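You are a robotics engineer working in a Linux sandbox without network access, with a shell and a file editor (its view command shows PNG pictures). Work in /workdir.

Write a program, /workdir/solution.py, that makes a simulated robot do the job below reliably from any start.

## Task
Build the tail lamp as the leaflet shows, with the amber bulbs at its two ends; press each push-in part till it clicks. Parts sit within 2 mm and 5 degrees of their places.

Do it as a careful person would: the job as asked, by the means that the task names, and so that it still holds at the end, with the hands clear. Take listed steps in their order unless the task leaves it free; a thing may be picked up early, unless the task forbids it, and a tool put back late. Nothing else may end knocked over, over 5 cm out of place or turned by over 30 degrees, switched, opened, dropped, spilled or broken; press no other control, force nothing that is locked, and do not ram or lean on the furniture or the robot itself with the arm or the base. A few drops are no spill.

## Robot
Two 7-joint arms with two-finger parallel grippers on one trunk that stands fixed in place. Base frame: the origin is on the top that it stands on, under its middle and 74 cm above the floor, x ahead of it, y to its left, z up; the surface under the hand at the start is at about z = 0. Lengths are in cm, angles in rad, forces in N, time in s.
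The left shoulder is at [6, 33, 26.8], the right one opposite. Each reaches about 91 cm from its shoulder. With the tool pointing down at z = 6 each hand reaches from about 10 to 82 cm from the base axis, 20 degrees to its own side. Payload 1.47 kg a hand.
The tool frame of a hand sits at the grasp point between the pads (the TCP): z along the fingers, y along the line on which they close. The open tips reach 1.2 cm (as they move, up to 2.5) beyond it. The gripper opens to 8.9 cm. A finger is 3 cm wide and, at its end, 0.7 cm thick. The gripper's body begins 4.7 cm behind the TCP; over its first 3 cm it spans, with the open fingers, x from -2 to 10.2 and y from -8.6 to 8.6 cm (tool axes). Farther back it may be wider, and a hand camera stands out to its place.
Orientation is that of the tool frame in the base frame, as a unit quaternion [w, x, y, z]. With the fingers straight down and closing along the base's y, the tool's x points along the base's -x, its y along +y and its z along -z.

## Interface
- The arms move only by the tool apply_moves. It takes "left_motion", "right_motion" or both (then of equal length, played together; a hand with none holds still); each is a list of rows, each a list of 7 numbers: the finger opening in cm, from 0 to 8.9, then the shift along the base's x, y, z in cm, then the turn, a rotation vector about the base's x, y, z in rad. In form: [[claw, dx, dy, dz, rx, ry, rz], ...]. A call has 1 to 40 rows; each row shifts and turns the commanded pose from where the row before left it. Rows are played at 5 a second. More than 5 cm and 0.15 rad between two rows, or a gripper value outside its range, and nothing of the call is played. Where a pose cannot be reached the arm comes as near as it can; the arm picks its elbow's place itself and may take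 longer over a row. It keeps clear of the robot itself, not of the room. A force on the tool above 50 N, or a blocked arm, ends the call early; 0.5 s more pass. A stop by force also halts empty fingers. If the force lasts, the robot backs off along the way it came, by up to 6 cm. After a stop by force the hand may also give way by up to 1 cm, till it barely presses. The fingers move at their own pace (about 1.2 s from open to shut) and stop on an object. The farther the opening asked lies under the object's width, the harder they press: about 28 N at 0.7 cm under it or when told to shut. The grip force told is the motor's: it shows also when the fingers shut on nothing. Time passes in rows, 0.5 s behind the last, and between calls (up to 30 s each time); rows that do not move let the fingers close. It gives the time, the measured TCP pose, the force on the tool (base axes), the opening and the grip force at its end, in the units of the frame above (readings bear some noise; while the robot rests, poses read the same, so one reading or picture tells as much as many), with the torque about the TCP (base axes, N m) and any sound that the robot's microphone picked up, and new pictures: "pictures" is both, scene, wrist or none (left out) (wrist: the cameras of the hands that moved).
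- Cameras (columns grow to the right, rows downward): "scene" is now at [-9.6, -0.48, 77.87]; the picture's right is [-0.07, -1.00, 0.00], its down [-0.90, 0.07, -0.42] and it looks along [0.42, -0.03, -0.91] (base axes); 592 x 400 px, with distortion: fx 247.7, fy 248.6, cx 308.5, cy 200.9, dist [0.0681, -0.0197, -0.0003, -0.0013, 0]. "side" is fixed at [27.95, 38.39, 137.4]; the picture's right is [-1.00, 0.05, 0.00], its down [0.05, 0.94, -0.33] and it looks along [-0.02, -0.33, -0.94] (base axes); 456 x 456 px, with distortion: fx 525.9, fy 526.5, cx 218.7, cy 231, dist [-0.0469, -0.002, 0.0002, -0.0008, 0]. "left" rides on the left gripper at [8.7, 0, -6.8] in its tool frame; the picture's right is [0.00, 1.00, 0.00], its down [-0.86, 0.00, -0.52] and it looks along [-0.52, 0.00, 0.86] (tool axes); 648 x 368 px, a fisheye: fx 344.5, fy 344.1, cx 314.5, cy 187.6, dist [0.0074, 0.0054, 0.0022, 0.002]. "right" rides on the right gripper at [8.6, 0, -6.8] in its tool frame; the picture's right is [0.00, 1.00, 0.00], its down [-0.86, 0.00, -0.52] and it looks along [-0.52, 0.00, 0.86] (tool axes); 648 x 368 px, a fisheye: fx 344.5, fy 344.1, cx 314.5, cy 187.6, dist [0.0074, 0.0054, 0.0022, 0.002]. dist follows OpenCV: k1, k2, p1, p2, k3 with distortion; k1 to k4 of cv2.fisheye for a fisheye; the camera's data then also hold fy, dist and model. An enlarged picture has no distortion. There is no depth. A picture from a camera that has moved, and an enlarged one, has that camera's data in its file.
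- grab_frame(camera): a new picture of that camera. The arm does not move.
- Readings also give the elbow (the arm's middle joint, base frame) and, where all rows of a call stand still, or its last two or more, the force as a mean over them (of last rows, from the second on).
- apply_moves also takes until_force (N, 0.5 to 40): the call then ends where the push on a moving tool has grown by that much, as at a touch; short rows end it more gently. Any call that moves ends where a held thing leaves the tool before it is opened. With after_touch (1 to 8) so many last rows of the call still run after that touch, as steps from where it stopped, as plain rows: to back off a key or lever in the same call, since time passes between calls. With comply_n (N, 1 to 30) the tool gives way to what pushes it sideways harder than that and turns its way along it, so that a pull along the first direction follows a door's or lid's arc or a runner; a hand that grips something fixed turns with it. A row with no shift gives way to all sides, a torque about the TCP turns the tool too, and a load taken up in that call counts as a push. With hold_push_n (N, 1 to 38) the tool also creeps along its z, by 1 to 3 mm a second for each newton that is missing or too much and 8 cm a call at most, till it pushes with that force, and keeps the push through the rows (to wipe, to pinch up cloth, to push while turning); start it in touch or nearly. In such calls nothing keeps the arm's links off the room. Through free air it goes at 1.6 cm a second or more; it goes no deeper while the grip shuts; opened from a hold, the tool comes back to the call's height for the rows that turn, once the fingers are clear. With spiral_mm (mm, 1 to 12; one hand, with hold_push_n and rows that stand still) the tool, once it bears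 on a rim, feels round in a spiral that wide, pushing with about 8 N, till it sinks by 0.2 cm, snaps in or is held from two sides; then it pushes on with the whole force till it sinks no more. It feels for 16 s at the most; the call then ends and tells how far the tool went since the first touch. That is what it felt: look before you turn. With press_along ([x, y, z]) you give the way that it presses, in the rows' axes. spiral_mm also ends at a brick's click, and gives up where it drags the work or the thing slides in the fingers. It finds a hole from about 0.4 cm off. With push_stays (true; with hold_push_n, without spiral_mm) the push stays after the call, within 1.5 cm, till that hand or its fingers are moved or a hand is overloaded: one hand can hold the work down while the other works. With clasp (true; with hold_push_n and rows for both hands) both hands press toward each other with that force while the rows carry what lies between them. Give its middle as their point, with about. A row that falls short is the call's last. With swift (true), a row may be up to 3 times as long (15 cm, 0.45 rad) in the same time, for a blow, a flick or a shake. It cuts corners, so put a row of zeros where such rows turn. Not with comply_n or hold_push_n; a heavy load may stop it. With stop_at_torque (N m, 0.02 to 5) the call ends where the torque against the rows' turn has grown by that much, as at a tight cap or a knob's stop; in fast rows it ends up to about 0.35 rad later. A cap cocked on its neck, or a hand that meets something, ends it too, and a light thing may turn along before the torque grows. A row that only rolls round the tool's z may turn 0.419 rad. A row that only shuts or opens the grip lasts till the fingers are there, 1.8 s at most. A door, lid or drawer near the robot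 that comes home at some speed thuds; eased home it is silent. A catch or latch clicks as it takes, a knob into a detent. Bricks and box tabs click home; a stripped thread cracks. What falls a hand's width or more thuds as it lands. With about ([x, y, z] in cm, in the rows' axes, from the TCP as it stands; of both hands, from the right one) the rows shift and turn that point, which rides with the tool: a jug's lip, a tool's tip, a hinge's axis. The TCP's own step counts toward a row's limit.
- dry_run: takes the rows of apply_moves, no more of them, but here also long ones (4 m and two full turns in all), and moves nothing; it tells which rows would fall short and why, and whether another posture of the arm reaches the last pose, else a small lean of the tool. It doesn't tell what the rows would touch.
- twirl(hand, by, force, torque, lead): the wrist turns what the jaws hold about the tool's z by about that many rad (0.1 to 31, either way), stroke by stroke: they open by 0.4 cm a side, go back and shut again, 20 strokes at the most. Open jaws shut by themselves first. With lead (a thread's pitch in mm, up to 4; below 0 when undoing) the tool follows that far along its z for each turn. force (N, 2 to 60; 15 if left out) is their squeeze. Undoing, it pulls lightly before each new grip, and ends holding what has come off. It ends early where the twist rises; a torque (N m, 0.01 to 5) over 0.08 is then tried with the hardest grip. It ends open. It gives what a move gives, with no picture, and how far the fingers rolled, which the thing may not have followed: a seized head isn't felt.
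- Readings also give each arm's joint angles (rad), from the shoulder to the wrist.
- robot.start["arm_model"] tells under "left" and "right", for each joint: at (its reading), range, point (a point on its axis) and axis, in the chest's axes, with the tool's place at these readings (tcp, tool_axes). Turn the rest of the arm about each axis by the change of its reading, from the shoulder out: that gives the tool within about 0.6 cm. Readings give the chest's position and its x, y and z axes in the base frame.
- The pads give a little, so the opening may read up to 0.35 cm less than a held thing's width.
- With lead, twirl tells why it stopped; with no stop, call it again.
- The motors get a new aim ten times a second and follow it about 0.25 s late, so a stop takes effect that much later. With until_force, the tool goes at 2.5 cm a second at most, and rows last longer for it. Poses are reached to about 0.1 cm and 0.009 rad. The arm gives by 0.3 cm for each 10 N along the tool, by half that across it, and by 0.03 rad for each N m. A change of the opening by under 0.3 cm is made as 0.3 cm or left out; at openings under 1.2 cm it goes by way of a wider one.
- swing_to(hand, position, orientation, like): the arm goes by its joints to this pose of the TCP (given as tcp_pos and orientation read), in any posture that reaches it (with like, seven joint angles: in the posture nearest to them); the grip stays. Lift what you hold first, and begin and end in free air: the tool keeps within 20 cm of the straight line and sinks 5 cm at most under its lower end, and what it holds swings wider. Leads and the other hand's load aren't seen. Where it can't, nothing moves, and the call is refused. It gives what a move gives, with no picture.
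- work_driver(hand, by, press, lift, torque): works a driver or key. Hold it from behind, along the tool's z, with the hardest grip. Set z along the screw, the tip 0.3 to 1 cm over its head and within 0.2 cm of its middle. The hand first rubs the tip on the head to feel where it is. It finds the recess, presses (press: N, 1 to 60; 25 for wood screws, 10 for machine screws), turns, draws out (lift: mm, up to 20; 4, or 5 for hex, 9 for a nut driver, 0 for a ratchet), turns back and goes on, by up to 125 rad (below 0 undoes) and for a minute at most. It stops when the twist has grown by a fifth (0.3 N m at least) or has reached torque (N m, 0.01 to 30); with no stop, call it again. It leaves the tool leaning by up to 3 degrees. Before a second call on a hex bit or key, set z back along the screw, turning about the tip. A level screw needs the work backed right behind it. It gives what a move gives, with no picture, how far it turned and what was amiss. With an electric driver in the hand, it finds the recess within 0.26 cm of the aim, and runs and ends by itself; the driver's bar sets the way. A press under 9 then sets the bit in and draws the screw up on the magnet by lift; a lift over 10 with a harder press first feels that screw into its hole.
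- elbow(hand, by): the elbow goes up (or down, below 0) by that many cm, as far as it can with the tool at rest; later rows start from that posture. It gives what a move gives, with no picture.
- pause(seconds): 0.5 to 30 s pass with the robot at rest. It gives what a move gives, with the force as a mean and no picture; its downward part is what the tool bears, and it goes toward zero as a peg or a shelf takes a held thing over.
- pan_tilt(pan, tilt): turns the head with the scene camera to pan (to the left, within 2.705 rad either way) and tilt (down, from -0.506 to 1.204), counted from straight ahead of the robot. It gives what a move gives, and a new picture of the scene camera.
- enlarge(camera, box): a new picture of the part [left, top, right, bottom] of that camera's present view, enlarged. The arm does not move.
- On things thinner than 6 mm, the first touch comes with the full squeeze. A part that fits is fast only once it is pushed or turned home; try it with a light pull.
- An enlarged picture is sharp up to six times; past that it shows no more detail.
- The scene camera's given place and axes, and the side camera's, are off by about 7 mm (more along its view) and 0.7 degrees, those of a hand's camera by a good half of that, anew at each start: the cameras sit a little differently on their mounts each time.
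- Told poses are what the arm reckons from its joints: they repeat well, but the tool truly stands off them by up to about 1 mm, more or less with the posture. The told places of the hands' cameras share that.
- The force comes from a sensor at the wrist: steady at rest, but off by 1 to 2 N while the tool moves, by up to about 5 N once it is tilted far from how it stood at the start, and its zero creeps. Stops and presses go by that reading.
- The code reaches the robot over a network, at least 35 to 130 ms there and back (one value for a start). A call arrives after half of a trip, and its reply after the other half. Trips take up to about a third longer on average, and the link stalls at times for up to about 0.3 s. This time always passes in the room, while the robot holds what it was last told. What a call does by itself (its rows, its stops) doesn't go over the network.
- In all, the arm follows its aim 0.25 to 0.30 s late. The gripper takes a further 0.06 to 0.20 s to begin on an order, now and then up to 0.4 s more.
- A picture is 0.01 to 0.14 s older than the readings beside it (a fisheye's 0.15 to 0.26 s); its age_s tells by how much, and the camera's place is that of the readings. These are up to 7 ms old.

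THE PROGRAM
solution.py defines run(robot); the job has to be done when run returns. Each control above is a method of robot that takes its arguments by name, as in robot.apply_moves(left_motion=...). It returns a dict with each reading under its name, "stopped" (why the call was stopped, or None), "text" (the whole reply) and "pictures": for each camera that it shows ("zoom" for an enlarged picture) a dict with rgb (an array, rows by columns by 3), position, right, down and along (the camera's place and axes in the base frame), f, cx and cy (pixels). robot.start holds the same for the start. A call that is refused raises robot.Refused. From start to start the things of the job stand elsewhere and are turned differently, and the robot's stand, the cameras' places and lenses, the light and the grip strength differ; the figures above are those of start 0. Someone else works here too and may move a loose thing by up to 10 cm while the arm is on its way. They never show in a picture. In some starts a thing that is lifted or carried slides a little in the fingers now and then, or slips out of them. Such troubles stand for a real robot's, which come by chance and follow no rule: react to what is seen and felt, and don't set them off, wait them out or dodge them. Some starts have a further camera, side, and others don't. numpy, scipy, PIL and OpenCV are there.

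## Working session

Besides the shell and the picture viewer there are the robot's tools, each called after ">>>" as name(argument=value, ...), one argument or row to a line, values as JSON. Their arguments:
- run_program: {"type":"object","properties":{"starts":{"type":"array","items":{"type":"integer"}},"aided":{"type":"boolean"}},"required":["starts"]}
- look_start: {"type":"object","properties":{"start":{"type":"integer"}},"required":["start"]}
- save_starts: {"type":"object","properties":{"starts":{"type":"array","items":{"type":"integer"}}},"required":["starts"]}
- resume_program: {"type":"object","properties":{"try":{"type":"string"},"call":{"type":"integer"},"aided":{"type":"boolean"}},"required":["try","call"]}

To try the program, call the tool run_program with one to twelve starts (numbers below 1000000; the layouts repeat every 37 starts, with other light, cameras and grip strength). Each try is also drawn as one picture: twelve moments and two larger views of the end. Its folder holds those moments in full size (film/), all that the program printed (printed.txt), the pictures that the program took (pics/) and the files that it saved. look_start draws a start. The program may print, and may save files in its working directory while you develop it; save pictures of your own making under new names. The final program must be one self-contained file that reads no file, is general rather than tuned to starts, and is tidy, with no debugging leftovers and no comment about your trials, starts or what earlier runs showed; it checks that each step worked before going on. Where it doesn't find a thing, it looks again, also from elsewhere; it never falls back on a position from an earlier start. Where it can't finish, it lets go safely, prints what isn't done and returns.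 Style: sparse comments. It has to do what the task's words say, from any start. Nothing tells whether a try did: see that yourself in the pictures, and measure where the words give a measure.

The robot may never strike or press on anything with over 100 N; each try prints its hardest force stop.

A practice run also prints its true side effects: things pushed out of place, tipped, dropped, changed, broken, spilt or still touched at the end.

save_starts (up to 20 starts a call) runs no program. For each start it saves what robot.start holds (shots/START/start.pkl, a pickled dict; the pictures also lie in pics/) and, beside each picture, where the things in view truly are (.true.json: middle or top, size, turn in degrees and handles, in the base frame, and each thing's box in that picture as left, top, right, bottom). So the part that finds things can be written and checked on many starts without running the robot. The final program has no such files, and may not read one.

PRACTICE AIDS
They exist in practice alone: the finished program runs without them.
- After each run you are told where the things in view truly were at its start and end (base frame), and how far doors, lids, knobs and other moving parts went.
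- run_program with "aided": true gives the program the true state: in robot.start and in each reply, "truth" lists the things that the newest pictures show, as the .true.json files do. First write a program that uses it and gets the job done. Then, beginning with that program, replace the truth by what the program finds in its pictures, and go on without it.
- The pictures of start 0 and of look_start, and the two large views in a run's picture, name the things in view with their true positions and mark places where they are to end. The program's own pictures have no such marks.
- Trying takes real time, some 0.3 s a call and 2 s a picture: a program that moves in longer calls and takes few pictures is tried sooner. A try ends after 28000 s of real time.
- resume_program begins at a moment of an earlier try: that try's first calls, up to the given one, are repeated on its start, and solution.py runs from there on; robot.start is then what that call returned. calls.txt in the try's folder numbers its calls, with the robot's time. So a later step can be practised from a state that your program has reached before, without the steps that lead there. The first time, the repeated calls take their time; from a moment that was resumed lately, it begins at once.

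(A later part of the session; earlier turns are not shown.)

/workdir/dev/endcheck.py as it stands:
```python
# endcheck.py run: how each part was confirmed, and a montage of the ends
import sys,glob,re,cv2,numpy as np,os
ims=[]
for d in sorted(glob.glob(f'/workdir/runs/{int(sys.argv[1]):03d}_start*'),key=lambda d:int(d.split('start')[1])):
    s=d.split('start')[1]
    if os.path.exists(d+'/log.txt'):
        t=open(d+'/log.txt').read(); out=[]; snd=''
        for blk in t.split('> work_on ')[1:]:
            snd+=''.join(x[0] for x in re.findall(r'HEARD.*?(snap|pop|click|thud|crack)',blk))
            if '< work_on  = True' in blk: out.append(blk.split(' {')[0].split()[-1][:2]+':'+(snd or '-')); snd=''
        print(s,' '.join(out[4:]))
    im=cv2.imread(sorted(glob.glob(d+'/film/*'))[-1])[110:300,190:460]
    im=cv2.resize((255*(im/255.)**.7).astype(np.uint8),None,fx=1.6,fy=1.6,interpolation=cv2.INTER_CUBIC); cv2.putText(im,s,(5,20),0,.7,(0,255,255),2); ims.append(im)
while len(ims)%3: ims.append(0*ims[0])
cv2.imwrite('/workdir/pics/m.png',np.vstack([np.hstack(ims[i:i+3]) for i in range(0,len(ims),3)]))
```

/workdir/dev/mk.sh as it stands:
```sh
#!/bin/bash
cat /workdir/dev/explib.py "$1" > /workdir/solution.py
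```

>>> run_program(
  starts=[222,224,225,226,228,230,231,233,235,236,239,241],
)

```text
start 222: the program ran to its end; ended at 1374 s after 722 calls; force stops 0; side effects: none; picture: runs/038_start222/film.png
truly, at the start (base frame, cm): tail lamp housing middle [25.2, -4.4, 1.9], turned 155.0 degrees; reflector cup middle [38.7, 29.3, 1.8], turned -94.0 degrees; reflector cup middle [42.8, 26.2, 1.8], turned -90.0 degrees; reflector cup middle [35.8, 33.2, 1.8], turned -90.0 degrees; reflector cup middle [41.6, 18.0, 1.8], turned 106.0 degrees; steel collar middle [22.8, 23.7, 2.2], turned -90.0 degrees; steel collar middle [25.0, 20.2, 1.5], turned 111.0 degrees; amber bulb middle [28.8, 23.7, 3.0], turned -90.0 degrees; clear bulb middle [30.8, 33.2, 2.8], turned 51.0 degrees; clear bulb middle [28.8, 28.7, 3.0], turned -90.0 degrees; amber bulb middle [31.4, 15.3, 2.8], turned 148.0 degrees; small plate bulb middle [35.8, 18.7, 2.3], turned -90.0 degrees; red lens middle [43.6, -25.7, 3.2], turned 89.0 degrees; indicator lens middle [33.9, -28.3, 3.2], turned -83.0 degrees; indicator lens middle [35.0, -37.0, 3.2], turned -83.0 degrees; small plate lens middle [41.7, -38.6, 2.5], turned 65.0 degrees
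truly, at the end (base frame, cm): tail lamp housing middle [25.2, -4.4, 1.9], turned 155.0 degrees; reflector cup middle [27.7, -5.6, 3.7], turned -103.0 degrees; reflector cup middle [22.8, -3.2, 3.7], turned -97.0 degrees; reflector cup middle [16.8, -0.5, 3.7], turned 77.0 degrees; reflector cup middle [33.6, -8.4, 3.7], turned 124.0 degrees; steel collar middle [12.3, 1.7, 2.7], turned -81.0 degrees; steel collar middle [38.2, -10.5, 2.7], turned -172.0 degrees; amber bulb middle [33.6, -8.4, 4.8], turned 155.0 degrees; clear bulb middle [27.7, -5.6, 4.8], turned -25.0 degrees; clear bulb middle [22.7, -3.2, 4.8], turned -25.0 degrees; amber bulb middle [16.8, -0.4, 4.8], turned -25.0 degrees; small plate bulb middle [27.5, 0.4, 4.1], turned 153.0 degrees; red lens middle [25.2, -4.4, 5.1], turned 155.0 degrees; indicator lens middle [33.6, -8.4, 5.1], turned 155.0 degrees; indicator lens middle [16.8, -0.4, 5.1], turned 155.0 degrees; small plate lens middle [27.5, 0.4, 4.4], turned -25.0 degrees
673 calls 133 pics 1648s cpu 104s 204MB | 673:The tail lamp is built.

start 224: the program ran to its end; ended at 1482 s after 765 calls; force stops 0; side effects: none; picture: runs/038_start224/film.png
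truly, at the start (base frame, cm): tail lamp housing middle [35.5, -0.9, 1.9], turned 78.0 degrees; reflector cup middle [41.5, 41.8, 1.8], turned 50.0 degrees; reflector cup middle [52.5, 43.0, 1.4], turned 68.0 degrees; reflector cup middle [50.1, 21.2, 1.8], turned -15.0 degrees; reflector cup middle [52.9, 34.0, 1.4], turned 123.0 degrees; steel collar middle [37.6, 25.9, 2.0], turned 138.0 degrees; steel collar middle [38.9, 19.5, 1.1], turned -86.0 degrees; amber bulb middle [33.8, 28.7, 3.0], turned -90.0 degrees; clear bulb middle [32.5, 41.7, 2.8], turned 20.0 degrees; clear bulb middle [33.8, 33.7, 3.0], turned -90.0 degrees; amber bulb middle [24.4, 22.8, 2.8], turned -3.0 degrees; small plate bulb middle [40.8, 23.7, 2.3], turned -90.0 degrees; red lens middle [47.3, -27.3, 3.2], turned -90.0 degrees; indicator lens middle [36.5, -24.1, 3.2], turned -19.0 degrees; indicator lens middle [39.8, -37.0, 3.2], turned -98.0 degrees; small plate lens middle [49.8, -43.1, 2.2], turned 89.0 degrees
truly, at the end (base frame, cm): tail lamp housing middle [35.5, -0.9, 1.9], turned 78.0 degrees; reflector cup middle [37.4, 8.2, 3.7], turned 55.0 degrees; reflector cup middle [34.9, -3.6, 3.7], turned -84.0 degrees; reflector cup middle [33.6, -10.0, 3.7], turned -150.0 degrees; reflector cup middle [36.1, 1.7, 3.7], turned 24.0 degrees; steel collar middle [32.5, -14.9, 2.7], turned -115.0 degrees; steel collar middle [38.5, 13.1, 2.7], turned 158.0 degrees; amber bulb middle [33.5, -10.0, 4.8], turned -103.0 degrees; clear bulb middle [36.0, 1.8, 4.8], turned -102.0 degrees; clear bulb middle [34.9, -3.6, 4.8], turned 79.0 degrees; amber bulb middle [37.4, 8.2, 4.8], turned -103.0 degrees; small plate bulb middle [40.6, -2.0, 4.1], turned -101.0 degrees; red lens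 middle [35.5, -0.9, 5.1], turned 78.0 degrees; indicator lens middle [37.4, 8.2, 5.1], turned -102.0 degrees; indicator lens middle [33.5, -10.0, 5.1], turned 78.0 degrees; small plate lens middle [40.6, -2.0, 4.4], turned -101.0 degrees
714 calls 136 pics 1701s cpu 115s 205MB | 714:The tail lamp is built.

start 225: the program ran to its end; ended at 1515 s after 782 calls; force stops 0; side effects: none; picture: runs/038_start225/film.png
truly, at the start (base frame, cm): tail lamp housing middle [40.5, -6.0, 1.9], turned -82.0 degrees; reflector cup middle [52.8, 38.2, 1.4], turned -173.0 degrees; reflector cup middle [53.1, 28.6, 1.5], turned -48.0 degrees; reflector cup middle [39.1, 35.1, 1.8], turned 56.0 degrees; reflector cup middle [41.2, 26.1, 1.8], turned -90.0 degrees; steel collar middle [50.5, 16.8, 2.0], turned 54.0 degrees; steel collar middle [51.6, 20.7, 2.0], turned -124.0 degrees; amber bulb middle [31.6, 25.4, 2.8], turned -1.0 degrees; clear bulb middle [32.5, 34.8, 2.8], turned -22.0 degrees; clear bulb middle [34.2, 28.6, 3.0], turned -90.0 degrees; amber bulb middle [34.4, 11.8, 1.0], turned -1.0 degrees; small plate bulb middle [43.9, 19.5, 2.1], turned -59.0 degrees; red lens middle [52.9, -34.7, 3.0], turned 128.0 degrees; indicator lens middle [38.6, -29.6, 3.2], turned -90.0 degrees; indicator lens middle [42.0, -38.0, 3.2], turned -4.0 degrees; small plate lens middle [51.0, -45.5, 2.5], turned -108.0 degrees
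truly, at the end (base frame, cm): tail lamp housing middle [40.5, -6.0, 1.9], turned -82.0 degrees; reflector cup middle [39.3, 3.2, 3.7], turned -158.0 degrees; reflector cup middle [40.2, -3.3, 3.7], turned 53.0 degrees; reflector cup middle [41.8, -15.2, 3.7], turned -134.0 degrees; reflector cup middle [40.9, -8.7, 3.7], turned -72.0 degrees; steel collar middle [38.5, 8.2, 2.7], turned 109.0 degrees; steel collar middle [42.5, -20.1, 2.7], turned -134.0 degrees; amber bulb middle [39.2, 3.3, 4.8], turned 98.0 degrees; clear bulb middle [40.1, -3.2, 4.8], turned 98.0 degrees; clear bulb middle [40.9, -8.7, 4.8], turned 98.0 degrees; amber bulb middle [41.8, -15.2, 4.8], turned 100.0 degrees; small plate bulb middle [35.3, -6.7, 4.1], turned 97.0 degrees; red lens middle [40.5, -6.0, 5.1], turned -82.0 degrees; indicator lens middle [39.2, 3.3, 5.1], turned 98.0 degrees; indicator lens middle [41.8, -15.2, 5.1], turned -82.0 degrees; small plate lens middle [35.3, -6.7, 4.4], turned 98.0 degrees
730 calls 141 pics 1902s cpu 170s 204MB | 730:The tail lamp is built.

start 226: the program ran to its end; ended at 1563 s after 804 calls; force stops 0; side effects: none; picture: runs/038_start226/film.png
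truly, at the start (base frame, cm): tail lamp housing middle [33.5, -4.1, 1.9], turned 178.0 degrees; reflector cup middle [51.6, 34.8, 1.8], turned -164.0 degrees; reflector cup middle [46.9, 19.4, 1.5], turned -9.0 degrees; reflector cup middle [40.8, 38.2, 1.8], turned -90.0 degrees; reflector cup middle [40.8, 31.2, 1.8], turned -90.0 degrees; steel collar middle [39.3, 19.7, 1.0], turned -142.0 degrees; steel collar middle [52.3, 20.4, 1.1], turned 16.0 degrees; amber bulb middle [20.1, 27.8, 1.0], turned 110.0 degrees; clear bulb middle [34.4, 43.2, 1.9], turned 63.0 degrees; clear bulb middle [33.8, 33.7, 3.0], turned -90.0 degrees; amber bulb middle [32.1, 24.5, 2.8], turned -162.0 degrees; small plate bulb middle [40.8, 23.7, 2.3], turned -90.0 degrees; red lens middle [50.1, -29.9, 3.2], turned -66.0 degrees; indicator lens middle [35.3, -31.5, 3.2], turned -18.0 degrees; indicator lens middle [36.5, -41.4, 3.2], turned -48.0 degrees; small plate lens middle [50.9, -40.7, 2.5], turned 103.0 degrees
truly, at the end (base frame, cm): tail lamp housing middle [33.5, -4.1, 1.9], turned 178.0 degrees; reflector cup middle [42.8, -4.5, 3.7], turned 162.0 degrees; reflector cup middle [36.3, -4.2, 3.7], turned 77.0 degrees; reflector cup middle [24.2, -3.8, 3.7], turned 104.0 degrees; reflector cup middle [30.7, -4.0, 3.7], turned 163.0 degrees; steel collar middle [47.7, -4.7, 2.7], turned -52.0 degrees; steel collar middle [19.1, -3.6, 2.7], turned -176.0 degrees; amber bulb middle [24.2, -3.8, 4.8], turned -1.0 degrees; clear bulb middle [36.2, -4.2, 4.8], turned -1.0 degrees; clear bulb middle [30.7, -4.0, 4.8], turned 178.0 degrees; amber bulb middle [42.8, -4.5, 4.8], turned -5.0 degrees; small plate bulb middle [33.7, 1.2, 4.1], turned 177.0 degrees; red lens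 middle [33.5, -4.1, 5.1], turned -2.0 degrees; indicator lens middle [24.2, -3.8, 5.1], turned -2.0 degrees; indicator lens middle [42.8, -4.5, 5.1], turned -2.0 degrees; small plate lens middle [33.7, 1.2, 4.4], turned 178.0 degrees
752 calls 147 pics 1810s cpu 128s 227MB | 417:fingers met something beside indicator lens. 752:The tail lamp is built.

start 228: the program ran to its end; ended at 1604 s after 808 calls; force stops 0; side effects: none; picture: runs/038_start228/film.png
truly, at the start (base frame, cm): tail lamp housing middle [30.7, 8.4, 1.9], turned 9.0 degrees; reflector cup middle [47.7, 44.8, 1.5], turned -39.0 degrees; reflector cup middle [42.8, 36.2, 1.8], turned -90.0 degrees; reflector cup middle [35.2, 46.2, 1.8], turned 170.0 degrees; reflector cup middle [34.6, 32.1, 1.8], turned -89.0 degrees; steel collar middle [22.5, 25.5, 2.0], turned 98.0 degrees; steel collar middle [26.7, 25.6, 2.0], turned -113.0 degrees; amber bulb middle [25.9, 33.2, 2.8], turned 96.0 degrees; clear bulb middle [28.0, 47.8, 1.9], turned -158.0 degrees; clear bulb middle [26.1, 37.1, 2.8], turned 44.0 degrees; amber bulb middle [40.9, 18.9, 1.0], turned 102.0 degrees; small plate bulb middle [43.4, 26.8, 2.1], turned 129.0 degrees; red lens middle [44.0, -27.5, 3.2], turned 71.0 degrees; indicator lens middle [34.8, -19.2, 3.2], turned -113.0 degrees; indicator lens middle [31.3, -27.3, 3.2], turned -113.0 degrees; small plate lens middle [27.1, -33.6, 2.5], turned -146.0 degrees
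truly, at the end (base frame, cm): tail lamp housing middle [30.7, 8.4, 1.9], turned 9.0 degrees; reflector cup middle [27.9, 7.9, 3.7], turned -177.0 degrees; reflector cup middle [39.9, 9.8, 3.7], turned 113.0 degrees; reflector cup middle [21.5, 6.9, 3.7], turned 114.0 degrees; reflector cup middle [33.4, 8.8, 3.7], turned -133.0 degrees; steel collar middle [44.8, 10.6, 2.7], turned 134.0 degrees; steel collar middle [16.5, 6.2, 2.7], turned 94.0 degrees; amber bulb middle [21.5, 6.9, 4.8], turned 9.0 degrees; clear bulb middle [33.4, 8.8, 4.8], turned -171.0 degrees; clear bulb middle [27.9, 7.9, 4.8], turned 9.0 degrees; amber bulb middle [39.8, 9.8, 4.8], turned 9.0 degrees; small plate bulb middle [31.5, 3.1, 4.1], turned -169.0 degrees; red lens middle [30.7, 8.4, 5.1], turned 9.0 degrees; indicator lens middle [39.8, 9.8, 5.1], turned -171.0 degrees; indicator lens middle [21.5, 6.9, 5.1], turned -171.0 degrees; small plate lens middle [31.5, 3.1, 4.4], turned -171.0 degrees
753 calls 142 pics 1942s cpu 134s 206MB | 753:The tail lamp is built.

start 230: the program ran to its end; ended at 1362 s after 717 calls; force stops 0; side effects: none; picture: runs/038_start230/film.png
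truly, at the start (base frame, cm): tail lamp housing middle [36.8, 4.1, 1.9], turned -89.0 degrees; reflector cup middle [46.2, 47.2, 1.5], turned -132.0 degrees; reflector cup middle [47.8, 37.2, 1.4], turned 23.0 degrees; reflector cup middle [43.8, 29.1, 1.8], turned -34.0 degrees; reflector cup middle [34.2, 46.7, 1.8], turned 77.0 degrees; steel collar middle [32.2, 26.2, 2.0], turned 15.0 degrees; steel collar middle [32.1, 36.5, 2.0], turned -135.0 degrees; amber bulb middle [28.8, 33.7, 3.0], turned -90.0 degrees; clear bulb middle [28.8, 43.7, 3.0], turned -90.0 degrees; clear bulb middle [28.8, 38.7, 3.0], turned -90.0 degrees; amber bulb middle [26.9, 25.9, 2.8], turned 154.0 degrees; small plate bulb middle [31.7, 30.5, 2.1], turned 161.0 degrees; red lens middle [47.9, -24.4, 3.0], turned 175.0 degrees; indicator lens middle [28.5, -29.8, 3.2], turned 133.0 degrees; indicator lens middle [46.3, -35.8, 2.9], turned 84.0 degrees; small plate lens middle [40.6, -16.2, 2.5], turned 84.0 degrees
truly, at the end (base frame, cm): tail lamp housing middle [36.8, 4.1, 1.9], turned -89.0 degrees; reflector cup middle [37.0, -5.2, 3.7], turned -99.0 degrees; reflector cup middle [36.9, 1.4, 3.7], turned -39.0 degrees; reflector cup middle [36.8, 6.9, 3.7], turned 17.0 degrees; reflector cup middle [36.6, 13.5, 3.7], turned -75.0 degrees; steel collar middle [37.1, -10.2, 2.7], turned -38.0 degrees; steel collar middle [36.6, 18.4, 2.7], turned -36.0 degrees; amber bulb middle [36.6, 13.4, 4.8], turned 91.0 degrees; clear bulb middle [36.9, 1.4, 4.8], turned 91.0 degrees; clear bulb middle [36.8, 6.9, 4.8], turned 90.0 degrees; amber bulb middle [37.0, -5.2, 4.8], turned -90.0 degrees; small plate bulb middle [31.5, 4.0, 4.1], turned -88.0 degrees; red lens middle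 [36.8, 4.1, 5.1], turned 91.0 degrees; indicator lens middle [36.6, 13.4, 5.1], turned -89.0 degrees; indicator lens middle [37.0, -5.2, 5.1], turned -89.0 degrees; small plate lens middle [31.5, 4.0, 4.4], turned -90.0 degrees
670 calls 133 pics 1705s cpu 111s 203MB | 670:The tail lamp is built.

start 231: the program ran to its end; ended at 1581 s after 803 calls; force stops 1, the hardest at 50 N; side effects: none; picture: runs/038_start231/film.png
truly, at the start (base frame, cm): tail lamp housing middle [34.5, 4.0, 1.9], turned -89.0 degrees; reflector cup middle [45.8, 26.1, 1.8], turned 52.0 degrees; reflector cup middle [43.8, 33.4, 1.8], turned 3.0 degrees; reflector cup middle [34.9, 48.3, 1.4], turned 163.0 degrees; reflector cup middle [35.8, 36.2, 1.8], turned -90.0 degrees; steel collar middle [19.9, 24.7, 1.0], turned 7.0 degrees; steel collar middle [33.8, 31.5, 2.0], turned 19.0 degrees; amber bulb middle [26.6, 34.1, 2.8], turned -174.0 degrees; clear bulb middle [32.5, 42.4, 2.8], turned 147.0 degrees; clear bulb middle [25.8, 39.4, 2.8], turned -171.0 degrees; amber bulb middle [25.6, 28.9, 2.8], turned -50.0 degrees; small plate bulb middle [38.7, 24.4, 1.2], turned 29.0 degrees; red lens middle [47.4, -24.9, 3.0], turned 85.0 degrees; indicator lens middle [33.6, -19.6, 3.2], turned -93.0 degrees; indicator lens middle [19.6, -17.9, 3.2], turned -3.0 degrees; small plate lens middle [32.4, -36.3, 2.5], turned 10.0 degrees
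truly, at the end (base frame, cm): tail lamp housing middle [34.5, 4.0, 1.9], turned -89.0 degrees; reflector cup middle [34.2, 13.3, 3.7], turned 131.0 degrees; reflector cup middle [34.4, 6.8, 3.7], turned 79.0 degrees; reflector cup middle [34.6, 1.3, 3.7], turned 163.0 degrees; reflector cup middle [34.8, -5.3, 3.7], turned -117.0 degrees; steel collar middle [34.8, -10.3, 2.7], turned 24.0 degrees; steel collar middle [34.2, 18.3, 2.7], turned 72.0 degrees; amber bulb middle [34.3, 13.3, 4.8], turned 91.0 degrees; clear bulb middle [34.4, 6.8, 4.8], turned -88.0 degrees; clear bulb middle [34.6, 1.3, 4.8], turned -88.0 degrees; amber bulb middle [34.7, -5.3, 4.8], turned 90.0 degrees; small plate bulb middle [29.2, 3.9, 4.1], turned -89.0 degrees; red lens middle [34.5, 4.0, 5.1], turned -88.0 degrees; indicator lens middle [34.7, -5.3, 5.1], turned 91.0 degrees; indicator lens middle [34.3, 13.3, 5.1], turned -89.0 degrees; small plate lens middle [29.2, 3.9, 4.4], turned 91.0 degrees
751 calls 147 pics 1796s cpu 134s 228MB | 288:fingers missed clear bulb. 751:The tail lamp is built.

start 233: the program ran to its end; ended at 1521 s after 808 calls; force stops 0; side effects: none; picture: runs/038_start233/film.png
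truly, at the start (base frame, cm): tail lamp housing middle [32.3, 4.3, 1.9], turned -93.0 degrees; reflector cup middle [47.7, 46.6, 1.4], turned 88.0 degrees; reflector cup middle [45.7, 35.5, 1.8], turned 75.0 degrees; reflector cup middle [35.8, 43.2, 1.8], turned -90.0 degrees; reflector cup middle [40.6, 27.1, 1.8], turned 95.0 degrees; steel collar middle [19.6, 33.0, 2.0], turned -30.0 degrees; steel collar middle [47.2, 28.9, 1.1], turned -60.0 degrees; amber bulb middle [31.1, 32.6, 2.8], turned 95.0 degrees; clear bulb middle [28.8, 43.7, 3.0], turned -90.0 degrees; clear bulb middle [26.0, 39.2, 1.9], turned -73.0 degrees; amber bulb middle [34.0, 24.3, 1.9], turned 158.0 degrees; small plate bulb middle [35.8, 28.7, 2.3], turned -90.0 degrees; red lens middle [46.2, -16.0, 2.9], turned 91.0 degrees; indicator lens middle [30.5, -19.2, 3.2], turned 69.0 degrees; indicator lens middle [29.6, -31.8, 3.2], turned -11.0 degrees; small plate lens middle [44.4, -29.2, 2.5], turned 85.0 degrees
truly, at the end (base frame, cm): tail lamp housing middle [32.3, 4.3, 1.9], turned -93.0 degrees; reflector cup middle [32.5, 7.0, 3.7], turned 101.0 degrees; reflector cup middle [32.9, 13.5, 3.7], turned -8.0 degrees; reflector cup middle [31.8, -5.1, 3.7], turned 158.0 degrees; reflector cup middle [32.2, 1.5, 3.7], turned 101.0 degrees; steel collar middle [31.4, -10.0, 2.7], turned -128.0 degrees; steel collar middle [33.2, 18.5, 2.7], turned -164.0 degrees; amber bulb middle [32.9, 13.6, 4.8], turned -94.0 degrees; clear bulb middle [32.5, 7.0, 4.8], turned 87.0 degrees; clear bulb middle [32.2, 1.5, 4.8], turned 89.0 degrees; amber bulb middle [31.8, -5.0, 4.8], turned -93.0 degrees; small plate bulb middle [27.0, 4.6, 4.1], turned 87.0 degrees; red lens middle [32.3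, 4.3, 5.1], turned -93.0 degrees; indicator lens middle [32.9, 13.6, 5.1], turned -94.0 degrees; indicator lens middle [31.8, -5.0, 5.1], turned -94.0 degrees; small plate lens middle [27.0, 4.6, 4.4], turned 87.0 degrees
755 calls 148 pics 1794s cpu 148s 233MB | 377:fingers missed indicator lens. 755:The tail lamp is built.

start 235: the program ran to its end; ended at 1518 s after 774 calls; force stops 0; side effects: none; picture: runs/038_start235/film.png
truly, at the start (base frame, cm): tail lamp housing middle [32.6, 7.4, 1.9], turned 90.0 degrees; reflector cup middle [47.0, 47.3, 1.4], turned -29.0 degrees; reflector cup middle [47.7, 33.7, 1.5], turned 32.0 degrees; reflector cup middle [35.8, 43.2, 1.8], turned -90.0 degrees; reflector cup middle [35.8, 36.2, 1.8], turned -90.0 degrees; steel collar middle [20.1, 26.6, 2.0], turned -174.0 degrees; steel collar middle [26.1, 25.7, 2.0], turned 23.0 degrees; amber bulb middle [28.8, 33.7, 3.0], turned -90.0 degrees; clear bulb middle [30.1, 46.6, 2.8], turned 130.0 degrees; clear bulb middle [28.8, 38.7, 3.0], turned -90.0 degrees; amber bulb middle [33.5, 29.1, 2.8], turned -97.0 degrees; small plate bulb middle [37.0, 27.5, 2.1], turned -170.0 degrees; red lens middle [47.6, -35.8, 2.8], turned 20.0 degrees; indicator lens middle [36.6, -13.1, 2.8], turned 175.0 degrees; indicator lens middle [44.9, -14.3, 2.9], turned 123.0 degrees; small plate lens middle [33.1, -40.2, 1.3], turned 7.0 degrees
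truly, at the end (base frame, cm): tail lamp housing middle [32.6, 7.4, 1.9], turned 90.0 degrees; reflector cup middle [32.6, 4.6, 3.7], turned -161.0 degrees; reflector cup middle [32.7, -1.9, 3.7], turned -91.0 degrees; reflector cup middle [32.6, 10.1, 3.7], turned -71.0 degrees; reflector cup middle [32.6, 16.7, 3.7], turned 139.0 degrees; steel collar middle [32.7, -6.9, 2.7], turned 136.0 degrees; steel collar middle [32.5, 21.7, 2.7], turned 147.0 degrees; amber bulb middle [32.7, -1.9, 4.8], turned -89.0 degrees; clear bulb middle [32.6, 4.7, 4.8], turned 91.0 degrees; clear bulb middle [32.6, 10.1, 4.8], turned -90.0 degrees; amber bulb middle [32.5, 16.7, 4.8], turned -89.0 degrees; small plate bulb middle [37.9, 7.4, 4.1], turned 91.0 degrees; red lens middle [32.6, 7.4, 5.1], turned 90.0 degrees; indicator lens middle [32.7, -1.9, 5.1], turned -89.0 degrees; indicator lens middle [32.5, 16.7, 5.1], turned 90.0 degrees; small plate lens middle [37.9, 7.4, 4.4], turned -90.0 degrees
722 calls 138 pics 1857s cpu 145s 235MB | 722:The tail lamp is built.

start 236: the program ran to its end; ended at 1392 s after 747 calls; force stops 0; side effects: none; picture: runs/038_start236/film.png
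truly, at the start (base frame, cm): tail lamp housing middle [35.4, -9.3, 1.9], turned -88.0 degrees; reflector cup middle [47.6, 29.8, 1.5], turned -163.0 degrees; reflector cup middle [42.8, 21.2, 1.8], turned -90.0 degrees; reflector cup middle [34.7, 32.1, 1.8], turned -72.0 degrees; reflector cup middle [35.8, 21.2, 1.8], turned -90.0 degrees; steel collar middle [25.4, 19.2, 2.0], turned -77.0 degrees; steel collar middle [24.4, 9.3, 1.1], turned 24.0 degrees; amber bulb middle [28.8, 18.7, 3.0], turned -90.0 degrees; clear bulb middle [25.8, 29.2, 2.8], turned -87.0 degrees; clear bulb middle [28.8, 23.7, 3.0], turned -90.0 degrees; amber bulb middle [32.7, 11.5, 1.9], turned 53.0 degrees; small plate bulb middle [45.2, 14.0, 2.1], turned -101.0 degrees; red lens middle [46.2, -38.7, 3.2], turned -6.0 degrees; indicator lens middle [34.2, -33.0, 3.2], turned -90.0 degrees; indicator lens middle [34.3, -41.8, 3.2], turned -90.0 degrees; small plate lens middle [41.7, -31.8, 2.5], turned 11.0 degrees
truly, at the end (base frame, cm): tail lamp housing middle [35.4, -9.3, 1.9], turned -88.0 degrees; reflector cup middle [35.7, -18.6, 3.7], turned -28.0 degrees; reflector cup middle [35.5, -12.1, 3.7], turned -106.0 degrees; reflector cup middle [35.3, -6.6, 3.7], turned 78.0 degrees; reflector cup middle [35.1, 0.0, 3.7], turned -48.0 degrees; steel collar middle [34.8, 5.0, 2.7], turned 1.0 degrees; steel collar middle [35.9, -23.6, 2.7], turned -54.0 degrees; amber bulb middle [35.1, 0.0, 4.8], turned -87.0 degrees; clear bulb middle [35.5, -12.0, 4.8], turned -88.0 degrees; clear bulb middle [35.3, -6.5, 4.8], turned -88.0 degrees; amber bulb middle [35.8, -18.6, 4.8], turned 92.0 degrees; small plate bulb middle [30.1, -9.5, 4.1], turned 92.0 degrees; red lens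 middle [35.4, -9.3, 5.1], turned -88.0 degrees; indicator lens middle [35.1, 0.0, 5.1], turned -88.0 degrees; indicator lens middle [35.8, -18.6, 5.1], turned 92.0 degrees; small plate lens middle [30.1, -9.5, 4.4], turned -88.0 degrees
696 calls 133 pics 1692s cpu 110s 206MB | 696:The tail lamp is built.

start 239: the program ran to its end; ended at 1488 s after 769 calls; force stops 0; side effects: none; picture: runs/038_start239/film.png
truly, at the start (base frame, cm): tail lamp housing middle [35.0, 7.1, 1.9], turned 174.0 degrees; reflector cup middle [51.2, 28.7, 1.8], turned -33.0 degrees; reflector cup middle [27.4, 24.0, 1.4], turned -16.0 degrees; reflector cup middle [47.6, 46.2, 1.8], turned 105.0 degrees; reflector cup middle [40.8, 36.2, 1.8], turned -90.0 degrees; steel collar middle [52.6, 38.0, 1.1], turned 6.0 degrees; steel collar middle [35.8, 24.1, 0.6], turned 6.0 degrees; amber bulb middle [33.8, 33.7, 3.0], turned -90.0 degrees; clear bulb middle [33.8, 43.7, 3.0], turned -90.0 degrees; clear bulb middle [36.9, 38.6, 1.9], turned 88.0 degrees; amber bulb middle [26.5, 30.3, 2.8], turned -27.0 degrees; small plate bulb middle [37.0, 28.7, 2.1], turned 106.0 degrees; red lens middle [47.8, -19.0, 3.2], turned -100.0 degrees; indicator lens middle [37.6, -15.3, 3.2], turned -132.0 degrees; indicator lens middle [23.5, -28.3, 2.9], turned -175.0 degrees; small plate lens middle [45.1, -27.6, 2.5], turned -179.0 degrees
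truly, at the end (base frame, cm): tail lamp housing middle [35.0, 7.1, 1.9], turned 174.0 degrees; reflector cup middle [37.7, 6.9, 3.7], turned -170.0 degrees; reflector cup middle [32.3, 7.4, 3.7], turned 68.0 degrees; reflector cup middle [44.2, 6.1, 3.7], turned 26.0 degrees; reflector cup middle [25.8, 8.0, 3.7], turned 66.0 degrees; steel collar middle [49.3, 5.7, 2.7], turned 118.0 degrees; steel collar middle [20.8, 8.5, 2.7], turned 80.0 degrees; amber bulb middle [44.3, 6.2, 4.8], turned -6.0 degrees; clear bulb middle [37.8, 6.8, 4.8], turned -6.0 degrees; clear bulb middle [32.3, 7.4, 4.8], turned 175.0 degrees; amber bulb middle [25.8, 8.0, 4.8], turned -8.0 degrees; small plate bulb middle [35.6, 12.4, 4.1], turned -6.0 degrees; red lens middle [35.0, 7.1, 5.1], turned -6.0 degrees; indicator lens middle [25.8, 8.0, 5.1], turned -6.0 degrees; indicator lens middle [44.3, 6.2, 5.1], turned -6.0 degrees; small plate lens middle [35.6, 12.4, 4.4], turned -6.0 degrees
716 calls 136 pics 1818s cpu 120s 205MB | 716:The tail lamp is built.

start 241: the program ran to its end; ended at 1410 s after 757 calls; force stops 0; side effects: none; picture: runs/038_start241/film.png
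truly, at the start (base frame, cm): tail lamp housing middle [33.9, 0.7, 1.9], turned 162.0 degrees; reflector cup middle [47.0, 21.8, 1.8], turned 156.0 degrees; reflector cup middle [52.7, 39.2, 1.5], turned 73.0 degrees; reflector cup middle [38.4, 43.1, 1.5], turned 103.0 degrees; reflector cup middle [40.8, 31.2, 1.8], turned -90.0 degrees; steel collar middle [30.8, 31.3, 2.0], turned -2.0 degrees; steel collar middle [25.4, 28.3, 1.5], turned 82.0 degrees; amber bulb middle [33.8, 28.7, 3.0], turned -90.0 degrees; clear bulb middle [30.7, 37.4, 2.8], turned 135.0 degrees; clear bulb middle [33.8, 33.7, 3.0], turned -90.0 degrees; amber bulb middle [36.8, 22.5, 2.8], turned -34.0 degrees; small plate bulb middle [46.3, 27.0, 2.1], turned -8.0 degrees; red lens middle [48.4, -27.1, 3.2], turned -97.0 degrees; indicator lens middle [38.3, -22.2, 3.2], turned 153.0 degrees; indicator lens middle [39.0, -32.1, 3.2], turned -97.0 degrees; small plate lens middle [46.8, -41.0, 2.5], turned -106.0 degrees
truly, at the end (base frame, cm): tail lamp housing middle [33.9, 0.7, 1.9], turned 162.0 degrees; reflector cup middle [42.8, -2.1, 3.7], turned 27.0 degrees; reflector cup middle [31.3, 1.5, 3.7], turned 54.0 degrees; reflector cup middle [36.5, -0.1, 3.7], turned -6.0 degrees; reflector cup middle [25.0, 3.5, 3.7], turned -128.0 degrees; steel collar middle [47.6, -3.7, 2.7], turned -51.0 degrees; steel collar middle [20.3, 5.0, 2.7], turned -117.0 degrees; amber bulb middle [42.8, -2.1, 4.8], turned -18.0 degrees; clear bulb middle [31.3, 1.5, 4.8], turned 162.0 degrees; clear bulb middle [36.5, -0.1, 4.8], turned -17.0 degrees; amber bulb middle [25.0, 3.5, 4.8], turned 163.0 degrees; small plate bulb middle [35.5, 5.8, 4.1], turned -15.0 degrees; red lens middle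 [33.9, 0.7, 5.1], turned -18.0 degrees; indicator lens middle [25.0, 3.5, 5.1], turned 163.0 degrees; indicator lens middle [42.8, -2.1, 5.1], turned 162.0 degrees; small plate lens middle [35.5, 5.8, 4.4], turned 163.0 degrees
705 calls 133 pics 1674s cpu 105s 203MB | 705:The tail lamp is built.
```

```bash
cd /workdir && python dev/endcheck.py 38 2>&1 | tail -30; cat mk.sh
```

```text
222 bu:s bu:s bu:s bu:s bu:s le:s le:s le:s le:s re:s re:s gr:s gr:s co:- co:- re:s
224 bu:s bu:s bu:s bu:s bu:s le:s le:s le:s le:s re:s re:s gr:s gr:s co:- co:- re:s
225 bu:s bu:s bu:s bu:s bu:s le:s le:s le:s le:s re:s re:s gr:s gr:s co:- co:- re:s
226 bu:s bu:s bu:s bu:s bu:s le:s le:s le:s le:s re:s re:s gr:s gr:s co:- co:- re:s
228 bu:s bu:s bu:s bu:s bu:s le:s le:s le:s le:s re:s re:s gr:s gr:s co:- co:- re:s
230 bu:s bu:s bu:s bu:s bu:s le:s le:s le:s le:s re:s re:s gr:s gr:s co:- co:- re:s
231 bu:s bu:s bu:s bu:s bu:s le:s le:s le:s le:s re:s re:s gr:s gr:s co:- co:- re:s
233 bu:s bu:s bu:s bu:s bu:s le:s le:s le:s le:s re:s re:s gr:s gr:s co:- co:- re:s
235 bu:s bu:s bu:s bu:s bu:s le:s le:s le:s le:s re:s re:s gr:s gr:s co:- co:- re:s
236 bu:s bu:s bu:s bu:s bu:s le:s le:s le:s le:s re:s re:s gr:s gr:s co:- co:- re:s
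239 bu:s bu:s bu:s bu:s bu:s le:s le:s le:s le:s re:s re:s gr:s gr:s co:- co:- re:s
241 bu:s bu:s bu:s bu:s bu:s le:s le:s le:s le:s re:s re:s gr:s gr:s co:- co:ps re:s
#!/bin/sh
# mk.sh [final]: builds solution.py from src (with the trace unless final)
cd /workdir
if [ "$1" = final ]; then cat src/a_geom.py src/b_kin.py src/c_cues.py src/c_view.py src/d_lamp.py src/d_parts.py src/d_find.py src/e_arm.py src/f_plan.py src/g_cell.py src/h_job.py > solution.py
else (echo "import os; os.environ['OMP_NUM_THREADS'] = os.environ['OPENBLAS_NUM_THREADS'] = '1'"; cat src/a_geom.py src/b_kin.py src/c_cues.py src/c_view.py src/d_lamp.py src/d_parts.py src/d_find.py src/e_arm.py src/f_plan.py src/g_cell.py src/h_job.py dev/trace.py $2) > solution.py; fi
python -c "import solution" && wc -l solution.py
```

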